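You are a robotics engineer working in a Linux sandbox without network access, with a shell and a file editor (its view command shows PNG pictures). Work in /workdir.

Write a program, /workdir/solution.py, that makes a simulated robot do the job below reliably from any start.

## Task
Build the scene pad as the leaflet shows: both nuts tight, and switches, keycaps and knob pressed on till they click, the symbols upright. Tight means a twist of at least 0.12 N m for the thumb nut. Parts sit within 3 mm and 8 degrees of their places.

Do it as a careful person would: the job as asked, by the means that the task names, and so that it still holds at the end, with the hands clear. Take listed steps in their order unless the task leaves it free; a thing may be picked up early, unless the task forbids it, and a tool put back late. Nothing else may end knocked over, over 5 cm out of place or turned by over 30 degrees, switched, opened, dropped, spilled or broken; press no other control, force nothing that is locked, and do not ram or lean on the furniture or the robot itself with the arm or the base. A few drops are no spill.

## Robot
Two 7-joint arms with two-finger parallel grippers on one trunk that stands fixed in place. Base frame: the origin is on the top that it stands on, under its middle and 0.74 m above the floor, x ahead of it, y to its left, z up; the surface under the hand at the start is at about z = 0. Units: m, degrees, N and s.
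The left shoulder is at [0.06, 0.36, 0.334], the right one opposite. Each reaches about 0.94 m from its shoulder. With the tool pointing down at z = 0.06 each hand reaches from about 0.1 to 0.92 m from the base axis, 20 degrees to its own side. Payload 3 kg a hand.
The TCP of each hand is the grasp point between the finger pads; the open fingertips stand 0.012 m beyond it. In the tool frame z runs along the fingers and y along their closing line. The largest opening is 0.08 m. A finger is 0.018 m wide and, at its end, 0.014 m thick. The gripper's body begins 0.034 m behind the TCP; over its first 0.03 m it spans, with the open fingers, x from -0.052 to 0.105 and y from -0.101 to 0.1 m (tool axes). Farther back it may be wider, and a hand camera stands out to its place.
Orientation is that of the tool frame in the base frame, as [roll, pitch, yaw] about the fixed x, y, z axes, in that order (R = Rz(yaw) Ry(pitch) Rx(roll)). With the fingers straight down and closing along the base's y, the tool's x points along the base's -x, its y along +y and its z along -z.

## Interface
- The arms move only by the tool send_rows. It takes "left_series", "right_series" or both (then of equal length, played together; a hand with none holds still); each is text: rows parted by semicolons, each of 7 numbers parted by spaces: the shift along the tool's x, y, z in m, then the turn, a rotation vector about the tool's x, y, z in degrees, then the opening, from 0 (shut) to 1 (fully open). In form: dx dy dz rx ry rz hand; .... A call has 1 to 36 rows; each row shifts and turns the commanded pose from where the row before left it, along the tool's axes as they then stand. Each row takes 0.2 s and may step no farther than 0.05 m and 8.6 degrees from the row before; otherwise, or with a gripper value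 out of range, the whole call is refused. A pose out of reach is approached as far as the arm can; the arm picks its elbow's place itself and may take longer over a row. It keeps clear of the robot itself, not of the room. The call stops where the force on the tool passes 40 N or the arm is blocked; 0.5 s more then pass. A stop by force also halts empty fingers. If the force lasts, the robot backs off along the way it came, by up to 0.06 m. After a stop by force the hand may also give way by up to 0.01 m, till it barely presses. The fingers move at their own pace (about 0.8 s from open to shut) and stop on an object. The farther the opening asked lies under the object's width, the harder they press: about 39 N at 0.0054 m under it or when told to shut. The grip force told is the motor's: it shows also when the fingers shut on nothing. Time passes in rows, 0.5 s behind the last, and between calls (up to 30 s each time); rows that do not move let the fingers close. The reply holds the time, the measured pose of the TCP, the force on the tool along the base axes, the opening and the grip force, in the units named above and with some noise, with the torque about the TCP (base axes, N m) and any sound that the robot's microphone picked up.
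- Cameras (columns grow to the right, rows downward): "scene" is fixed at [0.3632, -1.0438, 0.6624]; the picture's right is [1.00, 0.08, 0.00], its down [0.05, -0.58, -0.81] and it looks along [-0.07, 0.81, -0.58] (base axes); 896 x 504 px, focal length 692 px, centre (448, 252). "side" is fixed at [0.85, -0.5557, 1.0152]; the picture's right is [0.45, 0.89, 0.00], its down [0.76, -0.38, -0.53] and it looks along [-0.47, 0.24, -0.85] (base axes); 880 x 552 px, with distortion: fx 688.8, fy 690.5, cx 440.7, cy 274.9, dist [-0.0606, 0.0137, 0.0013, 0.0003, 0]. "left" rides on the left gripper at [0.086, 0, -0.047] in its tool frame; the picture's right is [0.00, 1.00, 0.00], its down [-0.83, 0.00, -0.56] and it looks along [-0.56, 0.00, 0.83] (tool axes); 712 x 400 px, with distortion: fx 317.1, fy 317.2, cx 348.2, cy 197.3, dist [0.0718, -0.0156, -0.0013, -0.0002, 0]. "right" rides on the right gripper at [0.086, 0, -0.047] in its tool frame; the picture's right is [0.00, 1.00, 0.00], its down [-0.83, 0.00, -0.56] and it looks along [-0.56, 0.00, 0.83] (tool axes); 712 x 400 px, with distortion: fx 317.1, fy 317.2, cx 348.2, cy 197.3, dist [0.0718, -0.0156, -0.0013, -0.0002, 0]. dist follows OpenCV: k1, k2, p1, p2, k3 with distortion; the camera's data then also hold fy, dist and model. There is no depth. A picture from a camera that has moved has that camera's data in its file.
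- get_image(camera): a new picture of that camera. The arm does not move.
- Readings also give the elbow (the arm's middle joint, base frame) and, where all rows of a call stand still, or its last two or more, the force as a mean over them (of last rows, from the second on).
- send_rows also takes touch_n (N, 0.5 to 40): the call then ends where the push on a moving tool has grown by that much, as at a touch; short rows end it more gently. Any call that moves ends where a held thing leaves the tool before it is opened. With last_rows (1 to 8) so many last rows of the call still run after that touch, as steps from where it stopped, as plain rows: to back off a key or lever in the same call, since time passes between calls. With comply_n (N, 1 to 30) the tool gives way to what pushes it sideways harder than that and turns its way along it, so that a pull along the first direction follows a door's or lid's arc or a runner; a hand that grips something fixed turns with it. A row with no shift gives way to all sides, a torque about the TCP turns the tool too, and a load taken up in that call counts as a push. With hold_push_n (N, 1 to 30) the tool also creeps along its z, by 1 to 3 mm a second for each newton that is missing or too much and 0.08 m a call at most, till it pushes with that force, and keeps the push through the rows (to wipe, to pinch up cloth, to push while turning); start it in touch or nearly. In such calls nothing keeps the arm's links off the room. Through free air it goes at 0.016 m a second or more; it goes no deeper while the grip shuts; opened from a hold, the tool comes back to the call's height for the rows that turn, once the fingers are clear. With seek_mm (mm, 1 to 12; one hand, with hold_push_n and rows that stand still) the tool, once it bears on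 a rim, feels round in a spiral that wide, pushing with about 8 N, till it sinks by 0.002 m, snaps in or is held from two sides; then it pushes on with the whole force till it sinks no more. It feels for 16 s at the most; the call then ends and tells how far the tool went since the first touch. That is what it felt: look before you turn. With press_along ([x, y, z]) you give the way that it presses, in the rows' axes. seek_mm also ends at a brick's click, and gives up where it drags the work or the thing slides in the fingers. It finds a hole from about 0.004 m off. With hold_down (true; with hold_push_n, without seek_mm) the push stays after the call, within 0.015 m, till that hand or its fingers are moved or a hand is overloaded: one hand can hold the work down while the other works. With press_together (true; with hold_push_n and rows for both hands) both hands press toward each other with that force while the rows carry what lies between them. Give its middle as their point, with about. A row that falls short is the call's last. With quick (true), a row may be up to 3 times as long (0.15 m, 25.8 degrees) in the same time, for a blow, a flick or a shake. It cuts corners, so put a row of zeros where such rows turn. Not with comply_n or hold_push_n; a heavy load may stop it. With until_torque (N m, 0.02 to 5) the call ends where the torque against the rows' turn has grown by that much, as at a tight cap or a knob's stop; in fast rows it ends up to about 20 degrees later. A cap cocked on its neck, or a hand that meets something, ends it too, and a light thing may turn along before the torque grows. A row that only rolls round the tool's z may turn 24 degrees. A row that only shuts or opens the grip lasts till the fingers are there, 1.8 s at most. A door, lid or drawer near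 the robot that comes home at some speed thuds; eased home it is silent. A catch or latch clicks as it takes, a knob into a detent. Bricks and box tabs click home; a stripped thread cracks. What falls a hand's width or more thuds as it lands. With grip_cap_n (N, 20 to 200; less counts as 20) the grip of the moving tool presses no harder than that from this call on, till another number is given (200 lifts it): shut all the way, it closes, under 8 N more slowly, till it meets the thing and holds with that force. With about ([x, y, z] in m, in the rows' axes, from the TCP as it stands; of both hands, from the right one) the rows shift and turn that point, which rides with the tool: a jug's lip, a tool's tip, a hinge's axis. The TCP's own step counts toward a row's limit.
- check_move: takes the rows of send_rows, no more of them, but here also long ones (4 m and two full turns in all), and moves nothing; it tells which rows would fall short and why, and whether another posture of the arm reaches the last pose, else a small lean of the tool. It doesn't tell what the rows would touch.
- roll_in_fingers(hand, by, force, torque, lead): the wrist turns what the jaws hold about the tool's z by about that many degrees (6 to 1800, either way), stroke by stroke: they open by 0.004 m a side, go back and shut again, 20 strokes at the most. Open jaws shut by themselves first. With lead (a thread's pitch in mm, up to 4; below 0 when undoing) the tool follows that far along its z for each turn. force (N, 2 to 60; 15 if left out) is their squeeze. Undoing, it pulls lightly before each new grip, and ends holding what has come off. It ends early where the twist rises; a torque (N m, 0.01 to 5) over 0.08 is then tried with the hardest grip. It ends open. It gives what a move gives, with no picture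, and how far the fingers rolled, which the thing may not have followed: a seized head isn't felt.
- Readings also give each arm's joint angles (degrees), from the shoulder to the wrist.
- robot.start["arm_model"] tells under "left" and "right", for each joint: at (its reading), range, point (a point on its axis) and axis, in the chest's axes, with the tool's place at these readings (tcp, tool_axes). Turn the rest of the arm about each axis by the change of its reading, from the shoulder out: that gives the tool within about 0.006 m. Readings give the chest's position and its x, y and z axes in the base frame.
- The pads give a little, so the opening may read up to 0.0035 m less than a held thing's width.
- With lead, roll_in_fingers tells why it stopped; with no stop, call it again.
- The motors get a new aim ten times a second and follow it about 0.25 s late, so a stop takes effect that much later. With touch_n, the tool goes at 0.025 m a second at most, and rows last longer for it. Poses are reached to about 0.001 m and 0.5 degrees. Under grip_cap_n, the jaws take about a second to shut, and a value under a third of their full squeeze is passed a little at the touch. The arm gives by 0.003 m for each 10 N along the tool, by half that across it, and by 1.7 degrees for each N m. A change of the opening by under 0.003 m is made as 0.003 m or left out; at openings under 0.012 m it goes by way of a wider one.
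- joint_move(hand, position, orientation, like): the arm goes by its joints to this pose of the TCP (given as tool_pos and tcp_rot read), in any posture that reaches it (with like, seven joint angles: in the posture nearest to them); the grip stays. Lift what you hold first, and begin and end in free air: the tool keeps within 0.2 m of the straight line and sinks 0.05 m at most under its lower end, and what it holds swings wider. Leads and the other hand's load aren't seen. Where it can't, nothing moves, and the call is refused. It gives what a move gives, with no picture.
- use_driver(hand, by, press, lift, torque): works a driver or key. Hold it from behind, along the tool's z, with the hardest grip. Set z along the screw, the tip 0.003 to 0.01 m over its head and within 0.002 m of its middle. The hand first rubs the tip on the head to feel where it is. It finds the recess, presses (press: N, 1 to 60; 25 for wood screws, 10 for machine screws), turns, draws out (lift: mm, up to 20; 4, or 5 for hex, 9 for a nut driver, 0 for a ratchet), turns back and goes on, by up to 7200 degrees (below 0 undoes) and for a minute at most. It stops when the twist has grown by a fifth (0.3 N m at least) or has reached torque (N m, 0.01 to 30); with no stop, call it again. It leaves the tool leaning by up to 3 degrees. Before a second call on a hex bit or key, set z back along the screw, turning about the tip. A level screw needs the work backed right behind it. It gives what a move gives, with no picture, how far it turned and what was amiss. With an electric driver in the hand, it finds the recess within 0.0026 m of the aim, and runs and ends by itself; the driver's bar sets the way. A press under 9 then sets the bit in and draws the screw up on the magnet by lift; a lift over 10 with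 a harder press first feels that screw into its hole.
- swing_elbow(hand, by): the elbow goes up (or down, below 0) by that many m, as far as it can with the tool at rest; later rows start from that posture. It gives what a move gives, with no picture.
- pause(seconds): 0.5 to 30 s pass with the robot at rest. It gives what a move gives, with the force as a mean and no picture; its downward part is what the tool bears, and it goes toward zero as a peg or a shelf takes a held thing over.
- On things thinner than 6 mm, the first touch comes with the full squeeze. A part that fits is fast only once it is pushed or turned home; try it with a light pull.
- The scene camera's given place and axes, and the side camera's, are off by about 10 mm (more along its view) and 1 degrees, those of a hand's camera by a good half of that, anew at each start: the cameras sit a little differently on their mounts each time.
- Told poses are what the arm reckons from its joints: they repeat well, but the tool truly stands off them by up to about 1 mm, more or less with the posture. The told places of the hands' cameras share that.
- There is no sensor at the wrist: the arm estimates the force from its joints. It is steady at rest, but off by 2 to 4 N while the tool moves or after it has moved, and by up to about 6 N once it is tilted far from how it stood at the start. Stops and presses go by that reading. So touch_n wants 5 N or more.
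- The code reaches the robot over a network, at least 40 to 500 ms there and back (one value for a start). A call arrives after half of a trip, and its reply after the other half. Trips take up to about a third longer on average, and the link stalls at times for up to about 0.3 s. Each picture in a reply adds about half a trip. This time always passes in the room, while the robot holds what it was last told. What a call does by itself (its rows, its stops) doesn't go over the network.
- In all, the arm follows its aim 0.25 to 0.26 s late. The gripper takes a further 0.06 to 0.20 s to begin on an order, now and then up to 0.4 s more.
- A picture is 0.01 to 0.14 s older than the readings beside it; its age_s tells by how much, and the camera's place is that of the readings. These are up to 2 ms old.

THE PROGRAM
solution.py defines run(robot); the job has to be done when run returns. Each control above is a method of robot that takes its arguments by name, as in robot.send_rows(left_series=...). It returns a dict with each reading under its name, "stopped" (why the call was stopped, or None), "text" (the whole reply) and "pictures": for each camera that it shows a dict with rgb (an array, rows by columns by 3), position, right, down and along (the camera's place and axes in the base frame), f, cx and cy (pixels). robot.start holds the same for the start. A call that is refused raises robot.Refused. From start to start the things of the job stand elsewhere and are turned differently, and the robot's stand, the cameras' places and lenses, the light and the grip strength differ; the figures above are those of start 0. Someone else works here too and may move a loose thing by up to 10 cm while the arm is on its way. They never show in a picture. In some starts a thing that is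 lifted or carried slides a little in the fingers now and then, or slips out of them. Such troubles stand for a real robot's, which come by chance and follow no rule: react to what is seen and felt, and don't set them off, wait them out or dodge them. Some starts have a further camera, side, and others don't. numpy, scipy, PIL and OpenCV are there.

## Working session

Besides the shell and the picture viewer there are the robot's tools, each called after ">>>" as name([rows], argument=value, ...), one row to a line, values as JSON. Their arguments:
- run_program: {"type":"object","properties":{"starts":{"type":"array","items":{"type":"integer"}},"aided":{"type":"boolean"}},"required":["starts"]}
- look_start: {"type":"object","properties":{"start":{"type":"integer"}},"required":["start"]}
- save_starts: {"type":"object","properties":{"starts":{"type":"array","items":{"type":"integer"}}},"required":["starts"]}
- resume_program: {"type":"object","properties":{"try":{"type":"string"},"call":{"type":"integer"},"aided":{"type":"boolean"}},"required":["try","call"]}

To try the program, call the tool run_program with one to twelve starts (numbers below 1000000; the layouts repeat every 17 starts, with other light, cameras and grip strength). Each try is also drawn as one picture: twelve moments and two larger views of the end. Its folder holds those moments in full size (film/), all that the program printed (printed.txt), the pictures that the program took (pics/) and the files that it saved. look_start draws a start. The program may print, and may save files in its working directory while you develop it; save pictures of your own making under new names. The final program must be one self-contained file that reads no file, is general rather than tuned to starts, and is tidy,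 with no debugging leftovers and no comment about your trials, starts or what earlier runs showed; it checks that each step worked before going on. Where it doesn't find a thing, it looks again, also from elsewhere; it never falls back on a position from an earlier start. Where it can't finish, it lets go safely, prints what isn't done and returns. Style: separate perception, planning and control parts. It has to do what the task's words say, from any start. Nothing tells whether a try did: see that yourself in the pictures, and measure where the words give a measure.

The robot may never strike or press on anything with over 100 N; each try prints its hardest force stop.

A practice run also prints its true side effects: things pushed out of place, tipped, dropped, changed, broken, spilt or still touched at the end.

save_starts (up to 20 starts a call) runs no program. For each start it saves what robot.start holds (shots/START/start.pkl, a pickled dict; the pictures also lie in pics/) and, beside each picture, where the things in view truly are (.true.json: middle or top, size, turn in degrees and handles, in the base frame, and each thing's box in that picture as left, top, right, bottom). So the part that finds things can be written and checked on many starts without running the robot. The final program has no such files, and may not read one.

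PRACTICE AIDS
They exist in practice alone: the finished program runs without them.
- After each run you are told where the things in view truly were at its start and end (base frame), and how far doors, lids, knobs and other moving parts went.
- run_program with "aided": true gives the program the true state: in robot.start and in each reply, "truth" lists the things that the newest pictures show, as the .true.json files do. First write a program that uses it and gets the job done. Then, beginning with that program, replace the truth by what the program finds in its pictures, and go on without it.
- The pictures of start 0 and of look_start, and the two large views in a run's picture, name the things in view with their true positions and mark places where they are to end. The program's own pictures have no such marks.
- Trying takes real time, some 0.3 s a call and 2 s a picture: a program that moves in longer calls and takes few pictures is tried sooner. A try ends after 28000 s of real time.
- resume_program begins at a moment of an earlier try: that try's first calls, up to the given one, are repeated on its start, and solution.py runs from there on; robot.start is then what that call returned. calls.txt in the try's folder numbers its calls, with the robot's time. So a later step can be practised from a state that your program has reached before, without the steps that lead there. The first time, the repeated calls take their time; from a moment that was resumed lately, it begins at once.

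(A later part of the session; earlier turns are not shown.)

```bash
cd /workdir; cat src/d_kin.py src/e_room.py src/f_grasp.py
```

```text
# ======================================================================================================
# Planning: the arms' kinematics and the room around them
# ======================================================================================================

def beads(start, end, radius, count):
    return [(*point, radius) for point in np.linspace(start, end, count)]


SHOULDER = np.array([0.06, -0.36, 0.334])                   # of the right arm; the left is its mirror image
UPPER_ARM, FOREARM = np.array([0.0825, 0, 0.316]), np.array([-0.0825, 0, 0.384])
WRIST_OFFSET, WRIST_TO_TCP = 0.088, 0.207
MIRROR = np.diag([1.0, -1, 1, 1])

# Balls (x, y, z, radius) that fill each link, in the frame of the joint that moves it.
LINK_BALLS = [np.array(balls) for balls in (
    beads((0, 0, -0.19), (0, 0, -0.13), 0.056, 3) + beads((0, -0.02, -0.09), (0, -0.07, 0), 0.057, 3),
    beads((0, 0, 0), (0, 0.07, 0), 0.057, 3) + beads((0, 0.03, 0.07), (0, 0, 0.18), 0.057, 3),
    beads((0, 0, 0.22), (0.0825, 0.055, 0.316), 0.056, 4),
    beads((0, 0, 0), (0, -0.055, 0), 0.055, 2) + beads((-0.04, -0.03, 0.05), (-0.0825, 0, 0.11), 0.056, 2),
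    beads((0, 0, -0.24), (0, 0.015, -0.19), 0.055, 2) + beads((0, 0.055, -0.15), (0, 0.09, -0.06), 0.032, 4)
    + [(0, 0.08, 0, 0.05), (0, 0.045, 0, 0.05)],
    [(0, 0, 0, 0.048), (-0.044, 0, -0.005, 0.045)] + beads((-0.088, 0, -0.035), (-0.088, 0, 0.03), 0.046, 3),
)]
HAND_BALLS = np.array(
    beads((0, -0.08, -0.055), (0, 0.08, -0.055), 0.025, 7) + beads((0, -0.075, -0.08), (0, 0.075, -0.08), 0.028, 6)
    + beads((0, -0.075, -0.125), (0, 0.075, -0.125), 0.022, 2) + beads((0, 0, -0.115), (0, 0, -0.15), 0.045, 2)
    + beads((-0.036, 0, -0.055), (-0.036, 0, -0.07), 0.02, 2) + [(0.06, 0, -0.08, 0.012), (0.092, 0, -0.062, 0.022)]
    + beads((0, -0.025, -0.022), (0, 0.025, -0.022), 0.014, 3) + beads((0, -0.018, 0), (0, 0.018, 0), 0.012, 3))
FINGER_BALLS = 6                                            # the last of the hand's
FOOT_BALLS = np.array(
    beads((0, 0, 0.02), (0, 0, 0.1), 0.066, 3) + beads((-0.05, 0, 0.05), (-0.09, 0, 0.045), 0.07, 2)
    + beads((0, -0.075, 0), (-0.135, -0.05, 0), 0.02, 6) + beads((0, 0.075, 0), (-0.135, 0.05, 0), 0.02, 6)
) + [*SHOULDER[:2], 0, 0]
MAST_BALLS = np.array(
    beads((0, 0, 0.005), (0, 0, 0.04), 0.052, 2) + beads((0.04, 0, 0.085), (-0.11, 0, 0.085), 0.032, 6)
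    + beads((-0.005, 0, 0.11), (-0.17, 0, 0.85), 0.027, 22))
NO_LOAD = np.zeros((0, 4))
PERCH = np.array([47.0, -20, 0, 70, 0, 152, 0])             # high over the shoulder; the camera overlooks the table
FIRST_BALL = np.cumsum([0] + [len(balls) for balls in LINK_BALLS + [HAND_BALLS]])


class Chain:
    """Forward and closed-form inverse kinematics of one arm, for many postures at once."""

    def __init__(self, side, ranges):
        self.mirror = MIRROR if side == "left" else np.eye(4)
        self.low, self.high = np.array(ranges, float).T
        self.foot = FOOT_BALLS * np.diag(self.mirror)

    def _links(self, q):
        steps = (frame(SHOULDER) @ turn("z", q[..., 0]), turn("y", q[..., 1]), turn("z", q[..., 2]),
                 frame(UPPER_ARM) @ turn("y", q[..., 3]), frame(FOREARM) @ turn("z", q[..., 4]),
                 turn("y", q[..., 5]), shift(-WRIST_OFFSET, 0, WRIST_TO_TCP) @ turn("z", q[..., 6]))
        return list(itertools.accumulate(steps, np.matmul))

    def tool(self, q):
        return self.mirror @ self._links(np.asarray(q, float))[-1] @ self.mirror

    def balls(self, q, load=NO_LOAD):
        """The balls of the links, the hand and its load, in that order: postures x balls x 4."""
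        links = self._links(np.atleast_2d(q))
        sets = LINK_BALLS + [np.r_[HAND_BALLS, load * np.diag(self.mirror)]]
        middles = np.concatenate([balls[:, :3] @ link[:, :3, :3].transpose(0, 2, 1) + link[:, None, :3, 3]
                                  for link, balls in zip(links, sets)], 1)
        radii = np.broadcast_to(np.concatenate(sets)[:, 3:], middles.shape[:2] + (1,))
        return np.concatenate([middles, radii], 2) * np.diag(self.mirror)

    def slack(self, q):
        """Degrees to the nearest end of any joint's range."""
        return np.minimum(q - self.low, self.high - q).min(-1)

    def postures(self, pose, step=4.0):
        """All postures that reach the pose, sampled along the last joint."""
        q7 = np.tile(np.arange(self.low[6], self.high[6], step), 4)
        wrist_way, shoulder_way = np.repeat([[1, 1, -1, -1], [1, -1, 1, -1]], len(q7) // 4, axis=1)
        wrist = self.mirror @ pose @ self.mirror @ turn("z", -q7) @ shift(WRIST_OFFSET, 0, -WRIST_TO_TCP)
        back = np.einsum("nji,nj->ni", wrist[:, :3, :3], SHOULDER - wrist[:, :3, 3])
        upper, fore = norm(UPPER_ARM), norm(FOREARM)
        with np.errstate(invalid="ignore"):
            bend = np.arccos(((back ** 2).sum(1) - upper ** 2 - fore ** 2) / (2 * upper * fore))
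            q4 = np.degrees(bend + np.arccos(UPPER_ARM @ FOREARM / (upper * fore)))
            wanted = -FOREARM - turn("y", -q4)[:, :3, :3] @ UPPER_ARM
            swing = np.arccos(wanted[:, 2] / np.hypot(back[:, 0], back[:, 2]))
        q6 = np.degrees(wrist_way * swing - np.arctan2(back[:, 0], back[:, 2]))
        seen = np.einsum("nij,nj->ni", turn("y", q6)[:, :3, :3], back)
        q5 = np.degrees(np.arctan2(0, wanted[:, 0]) - np.arctan2(seen[:, 1], seen[:, 0]))
        r = wrist @ turn("y", -q6) @ turn("z", -q5) @ turn("y", -q4)
        q1 = np.degrees(np.arctan2(shoulder_way * r[:, 1, 2], shoulder_way * r[:, 0, 2]))
        q2 = np.degrees(shoulder_way * np.arccos(np.clip(r[:, 2, 2], -1, 1)))
        q3 = np.degrees(np.arctan2(shoulder_way * r[:, 2, 1], -shoulder_way * r[:, 2, 0]))
        q = np.c_[wrap(q1), q2, wrap(q3), q4, wrap(q5), wrap(q6 - 90) + 90, q7]
        return q[self.slack(q) > 0]

    def follow(self, q, pose):
        """The posture that small joint steps reach from q when the tool is led to the pose."""
        q = np.array(q, float)
        for _ in range(25):
            tools = self.tool(q + np.r_[np.zeros((1, 7)), 0.01 * np.eye(7)])
            misses = inv(tools) @ pose
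            misses = np.c_[misses[:, :3, 3] / 0.004, Rotation.from_matrix(misses[:, :3, :3]).as_rotvec(degrees=True)]
            if norm(misses[0]) < 0.02:
                return q
            slope = (misses[0] - misses[1:]).T / 0.01
            step = slope.T @ np.linalg.solve(slope @ slope.T + 1e-3 * np.eye(6), misses[0])
            q += step * min(1.0, 8 / np.abs(step).max())
        return None


def ball_gaps(balls, others):
    """Smallest gap for each posture between its balls and the others, which stand still or move with it."""
    if others.ndim == 2:
        distances = cdist(balls[..., :3].reshape(-1, 3), others[:, :3]).reshape(*balls.shape[:2], -1)
    else:
        distances = norm(balls[:, :, None, :3] - others[:, None, :, :3], axis=-1)
    return (distances - balls[:, :, None, 3] - others[..., None, :, 3]).min((1, 2))


class Room:
    """Where the arms may go.

    At first they stay high and over the ground that the robot covered at the start. Once the leaflet is found,
    they keep off it and in front of its back, where a wall may be.
    """

    TRAVEL_FLOOR = 0.055
    ELBOW_ROOM = 0.17                                       # what any arm needs round its shoulder to turn

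    def __init__(self, arms):
        self.arms, self.leaflet, self.clutter = arms, None, None
        self.at_start = np.r_[self.robot_balls(), [[*SHOULDER * (1, way, 1), self.ELBOW_ROOM] for way in (1, -1)]]
        self.fence = self._fence(turn("z", np.arange(0, 360, 10.0))[:, :3, 0], 0.02)

    def _fence(self, normals, slack):
        return np.c_[normals, (self.at_start[:, :3] @ normals.T + self.at_start[:, 3:]).max(0) + slack]

    def robot_balls(self, without=None):
        """The mast and the arms. Once the room is furnished, the arm that doesn't work waits on its perch."""
        resting = without is not None and self.leaflet is not None
        return np.concatenate([MAST_BALLS] + [np.r_[arm.chain.foot, arm.chain.balls(PERCH if resting else arm.q)[0]]
                                              for arm in self.arms if arm is not without])

    def in_the_way(self, arm, q):
        """The balls of the robot that can hide the table from this arm's camera."""
        return np.r_[self.robot_balls(without=arm), arm.chain.foot, arm.chain.balls(q)[0, :FIRST_BALL[6]]]

    def furnish(self, leaflet, backward):
        corners = leaflet_corners(leaflet)
        self.leaflet = ConvexHull(corners).equations
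        self.fence = self._fence(backward[None], 0.0)
        self.fence[0, 3] = max(self.fence[0, 3], (corners @ backward).max() - 0.02)

    def clearance(self, arm, q, load=NO_LOAD, floor=None):
        """For each posture, the smallest gap that is left beyond the margins; below zero it isn't safe."""
        balls = arm.chain.balls(q, load)
        middles, radii, heights = balls[..., :3], balls[..., 3], balls[..., 2] - balls[..., 3]
        _, upper_arm, _, elbow, forearm, wrist, hand, held = FIRST_BALL
        other = self.robot_balls(without=arm)
        gaps = [((self.fence[:, 3] - middles @ self.fence[:, :3].T).min(2) - radii).min(1),
                ball_gaps(balls[:, upper_arm:], other[:len(MAST_BALLS)]) - 0.01,
                ball_gaps(balls[:, upper_arm:], other[len(MAST_BALLS):]) - 0.025,
                ball_gaps(balls[:, wrist:], arm.chain.foot) - 0.004,
                ball_gaps(balls[:, wrist:], balls[:, :elbow - 2]),
                ball_gaps(balls[:, hand:], balls[:, elbow:wrist - 2]),
                heights[:, upper_arm:hand].min(1) - self.TRAVEL_FLOOR]
        if self.leaflet is None:
            floor = LEAFLET_HEIGHT + 0.03
        else:
            gaps.append(((middles @ self.leaflet[:, :3].T + self.leaflet[:, 3]).max(2) - radii).min(1) - 0.015)
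        if floor is not None:
            gaps.append(heights[:, forearm:].min(1) - floor)
        elif self.clutter is not None:
            body = slice(hand, held - FINGER_BALLS)
            gaps += [heights[:, body].min(1) - 0.008, ball_gaps(balls[:, body], self.clutter) - 0.004]
        return np.min(gaps, 0)

    def awkwardness(self, arm, q, load=NO_LOAD):
        """A cost for each posture: infinite where it isn't safe, low with the elbow up and room all round."""
        q = np.atleast_2d(q)
        clearance, slack = self.clearance(arm, q, load), arm.chain.slack(q)
        cost = 0.3 * np.abs(q[:, 2]) + 3 * np.maximum(0, 8 - slack) + 1500 * np.maximum(0, 0.03 - clearance)
        return np.where((clearance > 0) & (slack > 1.5), cost, np.inf)

    def posture(self, arm, poses, load=NO_LOAD):
        """The best posture for the first pose from which the tool can be led through the others, and its cost."""
        postures = arm.chain.postures(poses[0], 3.0)
        if not len(postures):
            return None, np.inf
        costs = self.awkwardness(arm, postures, load) + 0.04 * np.abs(postures - arm.q).sum(1)
        best, lowest = None, np.inf
        for k in np.argsort(costs)[:12:2]:
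            if costs[k] >= lowest:
                break
            way = [postures[k]]
            for pose in poses[1:]:
                way.append(None if way[-1] is None else arm.chain.follow(way[-1], pose))
            cost = np.inf if way[-1] is None else max(costs[k], self.awkwardness(arm, way, load).max())
            if cost < lowest:
                best, lowest = postures[k], cost
        return best, lowest

    def routes(self, arm, goal, load, dice):
        """Yields lists of postures that lead to the goal along free, straight joint paths, shortest first."""
        start = arm.q
        needed = min(0.0, self.clearance(arm, start, load, self.TRAVEL_FLOOR)[0] - 2 * MM)

        def free(a, b):
            postures = np.linspace(a, b, int(np.abs(b - a).max() / 2.5) + 2)
            least = np.minimum(0, needed + np.abs(postures - start).max(1) * 0.5 * MM)
            return all((self.clearance(arm, postures[::stride], load, self.TRAVEL_FLOOR) >= least[::stride]).all()
                       for stride in (6, 1))

        def length(*way):
            return sum(norm((b - a) * JOINT_WEIGHTS) for a, b in zip(way, way[1:]))

        if free(start, goal):
            yield [goal]
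        vias = start + dice.uniform(0, 1, (500, 1)) * (goal - start)
        vias += dice.normal(size=vias.shape) * dice.uniform(5, 50, (500, 1))
        vias = vias[(arm.chain.slack(vias) > 4) & (self.clearance(arm, vias, load, self.TRAVEL_FLOOR) > 5 * MM)]
        from_start, to_goal = [], []
        for via in sorted(vias, key=lambda via: length(start, via, goal))[:150]:
            ends = free(start, via), free(via, goal)
            if all(ends):
                yield [via, goal]
            elif any(ends):
                (from_start if ends[0] else to_goal).append(via)
        for a, b in sorted(itertools.product(from_start, to_goal), key=lambda pair: length(start, *pair, goal))[:300]:
            if free(a, b):
                yield [a, b, goal]


JOINT_WEIGHTS = np.array([1, 1.5, 1, 1, 0.7, 0.7, 0.2])


def legs(chain, start, end):
    """Splits a straight joint path till the tool keeps near the straight line, and not far under it, on each leg."""
    places = chain.tool(np.linspace(start, end, 9))[:, :3, 3]
    astray = norm(places - np.linspace(places[0], places[-1], 9), axis=1).max()
    if astray < 0.14 and places[:, 2].min() > places[[0, -1], 2].min() - 0.035:
        return [end]
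    middle = (start + end) / 2
    return legs(chain, start, middle) + legs(chain, middle, end)


# ------------------------------------------------------------------------------------------------------
# Where to look from, and how to take and set down a part
# ------------------------------------------------------------------------------------------------------

MOUNT = frame((0.086, 0, -0.047), Rotation.from_euler("xyz", (-34.2, 0, 90), degrees=True).as_matrix())
TIPS_TO_TOOL = DOWN @ shift(z=-FINGERTIP)
HOVER = 0.085                                               # height of the TCP over a place of work


def finger_corners(gap):
    """Corners of the two fingers in the tool frame."""
    profile = ((0, FINGERTIP), (0.0145, FINGERTIP), (0.028, -0.03), (0, -0.035))
    return [np.array([(x, way * (gap / 2 + y), z) for x in (-0.0095, 0.0095) for y, z in profile]) for way in (1, -1)]


def looking(point, yaw, lean, distance):
    """The tool pose from which the camera sees the point in its middle, leaning from the vertical toward the yaw."""
    camera = level(*point, yaw) @ DOWN @ turn("y", 34.2 - lean) @ frame(rotation=MOUNT[:3, :3]) @ shift(z=-distance)
    return camera @ inv(MOUNT)


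def hovering(kind, tool):
    return raised(tool, HOVER + 0.025 * (kind is BOARD or kind is PLATE) + 0.08 * max(0.0, -tool[2, 0]) - tool[2, 3])


def opening_for(kind):
    return kind.width + 0.012


def load_of(kind, held):
    """Balls for a part that has this pose in the tool frame; small parts vanish between the fingers."""
    if kind.name not in SHEET_COLOURS:
        return NO_LOAD
    places = [(x, y, 0) for x in np.linspace(-0.07, 0.07, 8) for y in (-0.019, 0.019)]
    return np.c_[apply(held, places), np.full(len(places), 0.014)]


def fingers_clear(tool, opening, clutter):
    """Whether the open fingers can come straight down to this pose."""
    tips = tool @ shift(z=FINGERTIP)
    x, y, z = apply(inv(level(*place_of(tips), yaw_of(tips))), clutter[:, :3]).T
    lean = 0.016 * abs(tool[2, 0])
    gaps = np.hypot(np.maximum(np.abs(x) - 0.009 - lean, 0), np.maximum(np.abs(y) - opening / 2 - 0.016, 0))
    return bool(((gaps > clutter[:, 3]) | (z + clutter[:, 3] < -0.3 * MM)).all())


# How to move a part: the arm, the turn that the closing jaws give the part, the tool's pose on the part, and
# the part's pose at its goal.
Plan = namedtuple("Plan", "cost arm skew grip goal")


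class Planner:
    def __init__(self, room, bench):
        self.room, self.bench = room, bench

    def outlook(self, arms, point, distance, yaws=range(0, 360, 45), leans=(18, 34.2, 48)):
        """The arm and posture that see the point most easily, or None. Earlier arms are preferred."""
        self.room.clutter = self.bench.clutter()
        options = []
        for rank, arm in enumerate(arms):
            for yaw, lean in itertools.product(yaws, leans):
                tool = looking(point, yaw, lean, distance)
                q, cost = self.room.posture(arm, [tool])
                if q is not None and self._sees(arm, q, point):
                    options.append((cost + 25 * rank + 0.4 * abs(lean - 30), arm, q))
            if options and min(option[0] for option in options) < 30:
                break
        return min(options, key=lambda option: option[0])[1:] if options else None

    def _sees(self, arm, q, point):
        line = np.linspace(place_of(arm.chain.tool(q) @ MOUNT), point, 20)
        on_leaflet = ((line @ self.room.leaflet[:, :3].T + self.room.leaflet[:, 3]).max(1) < 0.01).any()
        return not on_leaflet and ball_gaps(np.c_[line, np.zeros(20)][None], self.room.in_the_way(arm, q))[0] > 0.012

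    def calibration_postures(self, arm):
        """Over the base: one posture with the hand rolled all round, and two off to the sides."""
        self.room.clutter = None

        def over(x, height):
            options = [self.room.posture(arm, [self.bench.pad @ level(x, 0, height, yaw) @ DOWN]) for yaw in range(0, 360, 45)]
            return min(options, key=lambda option: option[1])[0]

        middle = over(0, 0.13)
        rolled = [] if middle is None else [np.r_[middle[:6], roll] for roll in (85, 0, -85, -170)]
        postures = rolled + [q for q in (over(-0.06, 0.19), over(0.06, 0.19)) if q is not None]
        return [q for q in postures if self.room.clearance(arm, q)[0] > 0]

    def easiest(self, arm, tools):
        return min(tools, key=lambda tool: self._reach(arm, None, tool))

    def _reach(self, arm, kind, tool, load=NO_LOAD):
        return self.room.posture(arm, [hovering(kind, tool), tool], load)[1]

    def _takes(self, arms, kind, part, grips, skews=(0,)):
        """Plans, as yet without a goal, for each way to take the part."""
        self.room.clutter = self.bench.clutter(but=part)
        plans = []
        for (rank, arm), skew, grip in itertools.product(enumerate(arms), skews, grips):
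            tool = part @ turn("z", skew) @ grip
            if fingers_clear(tool, opening_for(kind), self.room.clutter):
                plans.append(Plan(self._reach(arm, kind, tool) + 15 * rank + abs(skew), arm, skew, grip, None))
        return sorted((plan for plan in plans if np.isfinite(plan.cost)), key=lambda plan: plan.cost)

    def _deliveries(self, kind, takes, goals, fits):
        known, plans = {}, []
        for take, goal in itertools.product(takes, goals):
            tool = goal @ take.grip
            key = (take.arm.side, *np.round(tool[:3].ravel(), 3))
            if key not in known:
                known[key] = self._reach(take.arm, kind, tool, load_of(kind, inv(take.grip))) if fits(tool) else np.inf
            plans.append(take._replace(cost=take.cost + known[key], goal=goal))
        return sorted((plan for plan in plans if np.isfinite(plan.cost)), key=lambda plan: plan.cost)

    def to_seat(self, arms, part, seat):
        """Plans that take the part straight to its seat, with the goal in the pad's frame."""
        kind, pad = seat.kind, self.bench.pad
        takes = self._takes(arms, kind, part, [grip @ TIPS_TO_TOOL for grip in kind.grips])
        self.room.clutter = None
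        goals = [pad @ seat.pose @ turn("z", 360 * k / kind.turns) for k in range(kind.turns)]
        between_rows = kind.name not in ("board", "plate", "nut")
        plans = self._deliveries(kind, takes, goals, lambda tool: not between_rows or abs(tool[:3, 1] @ pad[:3, 1]) > 0.99)
        return [plan._replace(goal=inv(pad) @ plan.goal) for plan in plans]

    def free_spots(self, kind, but=None):
        """Places of bare table near the pad that the arms reach easily, the best first."""
        spots = apply(self.bench.pad, ground((0, 0), 0.24, 0.02).reshape(-1, 3) * [1, 0.75, 1])
        spots = spots[(spots @ self.room.leaflet[:, :3].T + self.room.leaflet[:, 3]).max(1) > 0.06]
        clutter = self.bench.clutter(but)
        room = (cdist(spots[:, :2], clutter[:, :2]) - clutter[:, 3]).min(1) - norm(kind.size[:2]) / 2
        from_robot = cdist(spots[:, :2], [SHOULDER[:2], SHOULDER[:2] * (1, -1), (0.02, 0)]).min(1)
        merit = 4 * np.minimum(room, 0.035) + np.minimum(from_robot, 0.27) - 0.15 * norm(spots - place_of(self.bench.pad), axis=1)
        return spots[np.argsort(-merit)[:min(6, (room > 0.01).sum())]] * [1, 1, 0]

    def aside(self, kind, takes, part=None):
        """Plans that bring a part, taken in one of these ways, to a free spot."""
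        self.room.clutter = self.bench.clutter(but=part)
        for spot in self.free_spots(kind, part) if takes else []:
            goals = [level(*spot, yaw_of(self.bench.pad) + yaw) for yaw in range(0, 360, 90)]
            plans = self._deliveries(kind, takes, goals, lambda tool: fingers_clear(tool, opening_for(kind), self.room.clutter))
            if plans:
                return plans
        return []

    def out_of_corner(self, arms, kind, part):
        """Plans that move a part which is hard to get at to a free spot, with the hand leaning if need be."""
        skews = [0] if kind.turns == 12 or kind.name in SHEET_COLOURS else [0, 22, -22]
        for tilts in ((0,), (-12, 15), (-24, 28, 40)):
            grips = [raised(grip, 0.009 * abs(np.sin(np.radians(tilt)))) @ turn("y", tilt) @ TIPS_TO_TOOL
                     for grip in kind.grips for tilt in tilts]
            plans = self.aside(kind, self._takes(arms, kind, part, grips, skews)[:4], part)
            if plans:
                return plans
        return []
```

```bash
cd /workdir; cat src/g_hand.py src/h_job.py
```

```text
# ======================================================================================================
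# Control
# ======================================================================================================

class Setback(Exception):
    """Something didn't work this time; the job looks again and goes on from what it sees."""


class Link:
    """The calls to the robot, its newest readings and the clicks that it has heard."""

    def __init__(self, robot):
        self.robot, self.readings, self.clicks = robot, robot.start, 0

    def call(self, name, **arguments):
        reply = getattr(self.robot, name)(**arguments)
        if "time_s" in reply:
            self.readings = reply
        self.clicks += any(sound in str(reply.get("heard", "")) for sound in ("snap", "click"))
        return reply


STILL = np.zeros(6)
STIFFNESS = 3600                                            # N a metre, of the arm along the tool


def steps_between(start, end, stride):
    gap = untwist(inv(start) @ end)
    count = max(1, int(np.ceil(max(norm(gap[:3]) / stride, norm(gap[3:]) / 8) - 1e-6)))
    poses = [blend(start, end, k / count) for k in range(count + 1)]
    return [untwist(inv(a) @ b) for a, b in zip(poses, poses[1:])]


class Arm:
    """One arm with its gripper and camera. Its poses are those that follow from the camera's told place."""

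    def __init__(self, link, side):
        self.link, self.side = link, side
        self.chain = Chain(side, link.readings["arm_model"][side]["range"])
        self.camera_fix = np.eye(4)
        self.reading_fix = np.eye(4)
        self.aim, self.opening = self.pose, FULL_OPENING
        self.kind = self.held = None                        # what the fingers hold, and its pose in the tool frame

    def read(self, name):
        return np.array(self.link.readings[f"{self.side}_{name}"], float)

    @property
    def q(self):
        return self.read("joint angles")

    @property
    def gap(self):
        return float(self.read("finger_gap"))

    @property
    def pose(self):
        turned = Rotation.from_euler("xyz", self.read("tcp_rot"), degrees=True)
        return self.reading_fix @ frame(self.read("tool_pos"), turned.as_matrix())

    @property
    def load(self):
        return NO_LOAD if self.kind is None else load_of(self.kind, self.held)

    @property
    def push(self):
        return self.read("force")[2]

    def look(self):
        view = View(self.link.call("get_image", camera=self.side)["pictures"][self.side], self.camera_fix)
        view.tool = view.told @ inv(MOUNT)
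        self.reading_fix = view.tool @ inv(self.pose) @ self.reading_fix
        for finger in finger_corners(self.gap):
            view.hide(apply(view.tool, finger))
        return view

    def play(self, steps, **options):
        """Runs the steps as rows. Tells whether they ran to their end; if not, the aim is where the tool got."""
        for first in range(0, len(steps), 36):
            batch = steps[first:first + 36]
            rows = "; ".join(" ".join(f"{value:.6f}" for value in (*step, self.opening / FULL_OPENING)) for step in batch)
            reply = self.link.call("send_rows", **{f"{self.side}_series": rows}, **options)
            if reply["stopped"] or "out of reach" in reply["text"]:
                self.aim = self.pose
                return False
            for step in batch:
                self.aim = self.aim @ twist(step)
        return True

    def move(self, target, stride=0.04):
        if not self.play(steps_between(self.aim, target, stride) + [STILL]):
            if norm(place_of(self.pose) - place_of(target)) > 6 * MM:
                raise Setback(f"the {self.side} hand was stopped on its way")

    def rise(self, height, stride=0.04):
        self.move(raised(self.aim, height), stride)

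    def steer(self, target, tolerance=0.25 * MM, lever=0.03):
        """Comes down on the target again and again, till the joints' friction leaves the tool on it."""
        for _ in range(6):
            miss = untwist(inv(self.pose) @ target)
            astray = norm((place_of(target) - place_of(self.pose))[:2]) + lever * np.radians(abs(miss[5]))
            if astray < tolerance and abs(miss[2]) < 1.5 * MM and norm(miss[3:5]) < 0.6:
                return
            aim = self.aim @ twist(miss * [1, 1, 0.7, 0.7, 0.7, 1])
            above = raised(aim, 5 * MM)
            if not self.play(steps_between(self.aim, above, 0.02) + [STILL] + steps_between(above, aim, 3 * MM) + [STILL]):
                raise Setback(f"the {self.side} hand was stopped while lining up")

    def touch(self, height, force=5.0):
        """Sinks slowly till the TCP is at that height or something bears it. Tells whether it touched."""
        start = self.aim
        steps = steps_between(start, raised(start, min(0.0, height - self.pose[2, 3])), 1.2 * MM)
        if self.play(steps + [STILL], touch_n=force):
            return False
        self.aim = raised(start, self.pose[2, 3] - start[2, 3])
        return True

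    def press(self, force, until_click=True):
        """Pushes down step by step, up to the force, and lets up again. Tells whether it clicked, and the height reached."""
        clicks, idle = self.link.clicks, min(self.push, 2.0)
        for _ in range(25):
            step = np.clip((force - self.push + idle) / STIFFNESS, 0.5 * MM, 1.5 * MM)
            ran = self.play(steps_between(self.aim, raised(self.aim, -step), step) + [STILL] * 2)
            if not ran or self.push - idle > force - 1.5 or (until_click and self.link.clicks > clicks):
                break
        height = self.pose[2, 3]
        self.rise(max(0.0, self.push - idle - 3) / STIFFNESS, 3 * MM)
        return self.link.clicks > clicks, height

    def grip(self, opening):
        self.opening = opening
        self.play([STILL], grip_cap_n=40)

    def roll(self, degrees, stride, lead=0.0, **options):
        """Turns about the tool's z and follows a thread. Tells whether it ran to its end, and how far it turned."""
        count, before = int(np.ceil(abs(degrees) / stride)), self.pose
        step = np.array([0, 0, lead / 360, 0, 0, 1]) * degrees / count
        ran = self.play([step] * count, **options)
        return ran, degrees / 2 + wrap(yaw_of(inv(before) @ self.pose) - degrees / 2)

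    def swing(self, q):
        """Goes by the joints to a posture; tells whether the robot took the order."""
        target = self.chain.tool(q)
        angles = Rotation.from_matrix(target[:3, :3]).as_euler("xyz", degrees=True)
        try:
            reply = self.link.call("joint_move", hand=self.side, position=place_of(target).tolist(),
                                   orientation=angles.tolist(), like=np.asarray(q, float).tolist())
        except self.link.robot.Refused:
            return False
        if reply["stopped"]:
            self.aim = self.pose
            raise Setback(f"the {self.side} arm was stopped on its way")
        self.aim = self.reading_fix @ target
        return True

    def travel(self, room, goal, dice):
        """Goes to a posture along a free route."""
        for _ in range(3):
            start = self.q
            if np.abs(goal - start).max() < 1:
                return
            for route in itertools.islice(room.routes(self, goal, self.load, dice), 8):
                way = [start] + route
                if all(self.swing(q) for a, b in zip(way, way[1:]) for q in legs(self.chain, a, b)):
                    return
                if np.abs(self.q - start).max() > 1:
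                    break
        raise Setback(f"the {self.side} arm found no way")


# ======================================================================================================
# The job
# ======================================================================================================

THREAD_PITCH = 0.8 * MM
NUDGES = np.array([(0, 0), (0, 0), (0.6, 0), (-0.6, 0), (0, 0.6), (0, -0.6), (1.2, 0), (-1.2, 0)]) * MM


class Job:
    def __init__(self, robot):
        self.link = Link(robot)
        self.arms = [Arm(self.link, side) for side in SIDES]            # the one at work comes first
        self.room = Room(list(self.arms))
        self.dice = np.random.default_rng(0)
        self.bench = self.planner = None

    @property
    def arm(self):
        return self.arms[0]

    # ---- getting about -------------------------------------------------------------------------------

    def lift_clear(self):
        height = hovering(self.arm.kind, self.arm.aim)[2, 3] - self.arm.aim[2, 3]
        if height > 5 * MM:
            self.arm.rise(height, 0.015)

    def park(self):
        self.lift_clear()
        self.arm.travel(self.room, PERCH, self.dice)

    def go(self, arm, q):
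        if arm is not self.arm:
            self.park()
            self.arms.reverse()
        self.lift_clear()
        arm.travel(self.room, q, self.dice)

    def go_over(self, arm, kind, tool):
        self.room.clutter = None
        q, _ = self.room.posture(arm, [hovering(kind, tool), tool], arm.load)
        if q is None:
            raise Setback(f"the place of the {kind.name} is out of reach")
        self.go(arm, q)

    # ---- looking -------------------------------------------------------------------------------------

    def picture(self, arm):
        view = arm.look()
        view.hide_balls(self.room.in_the_way(arm, arm.q), 2 * MM)
        if self.bench:
            view.hide(leaflet_corners(self.bench.leaflet), 8)
        return view

    def look(self):
        view = self.picture(self.arm)
        self.bench.note(view)
        return view

    def look_at(self, point, distance):
        outlook = self.planner.outlook(self.arms, point, distance)
        if outlook:
            self.go(*outlook)
            return self.look()

    def get_bearings(self):
        """Finds the leaflet and the base from high up."""
        for arm in self.arms:
            arm.rise(0.06)
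        views = []
        for roll in (0, 50, -50, 0):
            for arm in sorted(self.arms, key=lambda arm: -arm.pose[0, 3]):
                arm.travel(self.room, PERCH + roll * np.eye(7)[6], self.dice)
            views += [self.picture(arm) for arm in self.arms]
            leaflet, base = find_leaflet_and_base(views)
            if leaflet is not None and base is not None:
                break
        else:
            raise Setback("the base or the leaflet wasn't found")
        for arm in self.arms:
            arm.travel(self.room, PERCH, self.dice)
        self.room.furnish(leaflet, base[:3, 1])
        self.bench = Bench(leaflet, base)
        self.planner = Planner(self.room, self.bench)
        for view in views:
            self.bench.note_sheets(view.without(leaflet_corners(leaflet)))

    def calibrate(self, arm):
        """Learns from the bare base how the camera sits on the hand."""
        views = []
        for q in self.planner.calibration_postures(arm):
            self.go(arm, q)
            views.append(self.picture(arm))
            if len(views) == 1 and not self.bench.track_pad(views, wide=True):
                raise Setback("the base wasn't seen again")
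        found = camera_fix_and_base(views, self.bench.pad)
        if found is None:
            raise Setback(f"the views of the {arm.side} camera don't agree")
        arm.camera_fix, self.bench.pad = found
        self.feel_deck(arm)
        for view in views:
            view.fix = arm.camera_fix
            self.bench.note(view)

    def feel_deck(self, arm):
        """Touches the base, and so learns how high over the fingertips the camera is."""
        touching = self.planner.easiest(arm, [self.bench.pad @ level(0, 0, DECK_Z, yaw) @ TIPS_TO_TOOL for yaw in (0, 180)])
        self.go_over(arm, NUT, touching)
        arm.grip(0)
        arm.move(raised(touching, 8 * MM), 0.02)
        if arm.touch(touching[2, 3] - 5 * MM):
            view = self.picture(arm)
            base = settle(base_edges, [view], self.bench.pad, (3 * MM, 3 * MM, 3 * MM, 0.2, 0.2, 1), (12, 8, 5, 3, 2, 1.5))
            error = (inv(base.pose) @ view.tool @ shift(z=FINGERTIP))[2, 3] - DECK_Z
            if base.support > 0.5 and abs(error) < 2.5 * MM:
                arm.camera_fix = inv(MOUNT) @ shift(z=-error) @ MOUNT @ arm.camera_fix
        self.lift_clear()
        arm.grip(0.04)

    def examine(self, kind, lead):
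        """The pose of the part that was seen at the lead, from a close look, or None."""
        view = self.look_at(place_of(lead), 0.24 if kind.name in SHEET_COLOURS else 0.16)
        leads = [pose for pose in self.bench.leads(kind) if apart(pose, lead) < 0.03]
        if view and leads:
            sighting = discover(kind, view, min(leads, key=partial(apart, lead)))
            if sighting.support > 0.45:
                return sighting.pose

    def find(self, kind):
        """The pose of a loose part of this kind; searches the table outward from the pad if none is known."""
        for _ in range(2):
            doubted = []
            while True:
                leads = [lead for lead in self.bench.leads(kind) if all(apart(lead, other) > 0.015 for other in doubted)]
                if leads:
                    part = self.examine(kind, leads[0])
                    if part is not None:
                        return part
                    doubted.append(leads[0])
                elif len(self.bench.unseen):
                    self.look_at(self.bench.next_to_search(), 0.32)
                else:
                    break
            self.bench.search_anew()
        raise Setback(f"no {kind.name} was found")

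    def see_again(self, kind, part):
        sighting = locate(kind, self.look(), part)
        if sighting.support < 0.4:
            raise Setback(f"the {kind.name} isn't where it was")
        return sighting.pose

    def watch_hold(self, view):
        """Measures the held part in the fingers and returns the view without it."""
        arm = self.arm
        spreads = (2 * MM, 2 * MM, 1 * MM, 2, 2, 2) if arm.kind.name in SHEET_COLOURS else (MM, MM, 0.2 * MM, 0.2, 0.2, 1)
        sighting = settle(arm.kind.edges, [view], view.tool @ arm.held, spreads)
        arm.held = inv(view.tool) @ sighting.pose
        return view.without(box_corners(sighting.pose, arm.kind.size, MM))

    def watch_pad(self, earlier=()):
        view = self.picture(self.arm)
        if self.arm.kind:
            view = self.watch_hold(view)
        if not self.bench.track_pad([*earlier, view]) and not self.bench.track_pad([view], wide=True):
            raise Setback("the pad wasn't seen")
        return view

    # ---- taking and putting down ---------------------------------------------------------------------

    def take(self, kind, part, plan):
        arm, sheet = plan.arm, kind.name in SHEET_COLOURS
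        approach = turn("z", plan.skew) @ plan.grip
        self.go_over(arm, kind, part @ approach)
        arm.grip(opening_for(kind))
        part = self.see_again(kind, part)
        arm.move(raised(part @ approach, 0.026 if kind is BOARD else 0.018), 0.02)
        part = self.see_again(kind, part)
        tool = part @ approach
        arm.steer(raised(tool, 0.016), 0.8 * MM)
        over_table = kind.grips[0][2, 3]
        if sheet:
            if arm.touch(tool[2, 3]) and arm.pose[2, 3] > tool[2, 3] + 2 * MM:
                raise Setback(f"the fingers met something at the {kind.name}")
        else:
            arm.touch(tool[2, 3] - over_table - 3 * MM)
            error = arm.pose[2, 3] + over_table - tool[2, 3]
            if error > 3 * MM:
                raise Setback(f"the fingers met something at the {kind.name}")
            part = raised(part, error)
            arm.rise(over_table + 0.3 * MM)
        arm.grip(0)
        if not -3.5 * MM < arm.gap - kind.width < 1.5 * MM:
            arm.grip(opening_for(kind))
            raise Setback(f"the fingers missed the {kind.name}")
        arm.kind, arm.held = kind, inv(arm.pose) @ part @ turn("z", plan.skew)
        self.bench.taken(kind, part)
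        arm.rise(0.012, 4 * MM)
        self.lift_clear()
        self.watch_hold(self.picture(arm))

    def release(self, margin=5.5 * MM):
        arm = self.arm
        opening, arm.kind = arm.kind.width + margin, None
        arm.grip(opening)

    def set_down(self, goal):
        """Puts the held part on the table."""
        arm, kind = self.arm, self.arm.kind
        tool = goal @ inv(arm.held)
        self.go_over(arm, kind, tool)
        arm.move(raised(tool, 0.02), 0.02)
        arm.touch(tool[2, 3] - 3 * MM)
        part = arm.pose @ arm.held
        self.release(0.012)
        self.bench.laid_down(kind, part)
        self.lift_clear()

    def put_aside(self):
        arm = self.arm
        self.lift_clear()
        plans = self.planner.aside(arm.kind, [Plan(0, arm, 0, inv(arm.held), None)])
        if not plans:
            raise Setback(f"there is no room to put the {arm.kind.name} down")
        self.set_down(plans[0].goal)

    # ---- fitting -------------------------------------------------------------------------------------

    def insert(self, seat, goal):
        """Lowers the held part into its seat as far as it goes lightly. Returns the TCP's height when it is home."""
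        arm, sheet = self.arm, seat.kind.name in SHEET_COLOURS

        def over_seat(height):
            return raised(self.bench.pad @ goal @ inv(arm.held), height)

        self.go_over(arm, seat.kind, over_seat(0))
        overview = self.watch_pad()
        arm.move(over_seat(seat.entry + 0.015), 0.02)
        arm.move(over_seat(seat.entry + 4 * MM), 4 * MM)
        for nudge in NUDGES:
            for _ in range(2):
                self.watch_pad([overview] if sheet else [])
                target, before = over_seat(seat.entry + 4 * MM) @ shift(*nudge), arm.aim
                arm.steer(target, lever=0.1 if sheet else 0.01)
                if arm.aim is before:
                    break
            home = over_seat(0)[2, 3]
            arm.touch(home - 1 * MM)
            if arm.pose[2, 3] - home < seat.entered:
                return home
            arm.rise(home + seat.entry + 4 * MM - arm.pose[2, 3], 4 * MM)
        raise Setback(f"the {seat.label} didn't go in")

    def screw_tight(self):
        arm, stroke = self.arm, 192
        centre, turned, stops = arm.aim, 0.0, 0
        for _ in range(30):
            ran, angle = arm.roll(stroke if stops == 0 else 45, 24 if stops == 0 else 3, THREAD_PITCH, until_torque=0.24)
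            turned += angle
            stops = 0 if ran else stops + 1
            if stops == 3:
                return
            arm.grip(NUT.width + 5 * MM)
            arm.roll(-angle, 24)
            arm.move(raised(centre, -THREAD_PITCH * min(turned, 2200) / 360))
            arm.grip(0)
        raise Setback("the nut didn't get tight")

    def press_top(self, seat):
        """Presses a part that stands in its seat with the shut fingers, till it clicks."""
        arm = self.arm
        top = self.bench.pad @ seat.pose @ shift(z=seat.kind.size[2])
        top = top @ turn("z", round(yaw_of(inv(top) @ arm.pose @ DOWN) / 180) * 180) @ TIPS_TO_TOOL
        arm.rise(top[2, 3] + 0.012 - arm.pose[2, 3], 5 * MM)
        arm.grip(0)
        arm.steer(raised(top, 0.009), 0.6 * MM)
        arm.touch(top[2, 3] - MM)
        clicked, height = arm.press(37)
        return clicked, height - top[2, 3]

    def fasten(self, seat, home):
        arm, kind = self.arm, seat.kind
        if kind.name in SHEET_COLOURS:
            arm.press(9)
            self.release(0.012)
        elif kind is NUT:
            self.screw_tight()
            self.release()
        else:
            clicked = kind is not SWITCH and arm.press(37)[0]
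            self.release()
            if not clicked:
                self.press_top(seat)

    def is_home(self, seat):
        self.lift_clear()
        self.arm.grip(0.06)
        view = self.picture(self.arm)
        self.bench.track_pad([view])
        sighting = settle(seat.kind.edges, [view], self.bench.pad @ seat.pose, (MM, MM, 2 * MM, 1, 1, 2))
        return True

    def mount(self, seat):
        kind = seat.kind
        for _ in range(3):
            part = self.find(kind)
            plans = self.planner.to_seat(self.arms, part, seat)
            if plans:
                break
            plans = self.planner.out_of_corner(self.arms, kind, part)
            if not plans:
                raise Setback(f"the {kind.name} is out of reach")
            self.take(kind, part, plans[0])
            self.set_down(plans[0].goal)
        else:
            raise Setback(f"the {kind.name} can't be brought to its place")
        self.take(kind, part, plans[0])
        self.fasten(seat, self.insert(seat, plans[0].goal))
        self.bench.mounted.append(seat)
        self.is_home(seat)

    def recover(self):
        arm = self.arm
        if arm.kind and arm.gap < arm.kind.width - 5 * MM:
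            arm.kind = None
        if arm.kind:
            self.put_aside()
        self.lift_clear()

    def persist(self, action, *arguments, tries=3):
        for attempt in range(tries):
            try:
                if attempt:
                    self.recover()
                return action(*arguments)
            except Setback as setback:
                print(f"setback: {setback}")
                last = setback
        raise last

    def build(self):
        self.get_bearings()
        for arm in list(self.arms):
            self.persist(self.calibrate, arm)
        for seat in SEATS:
            self.persist(self.mount, seat)


def run(robot):
    job = Job(robot)
    try:
        job.build()
    except Setback as setback:
        print(f"stopped: {setback}")
    job.park()
```

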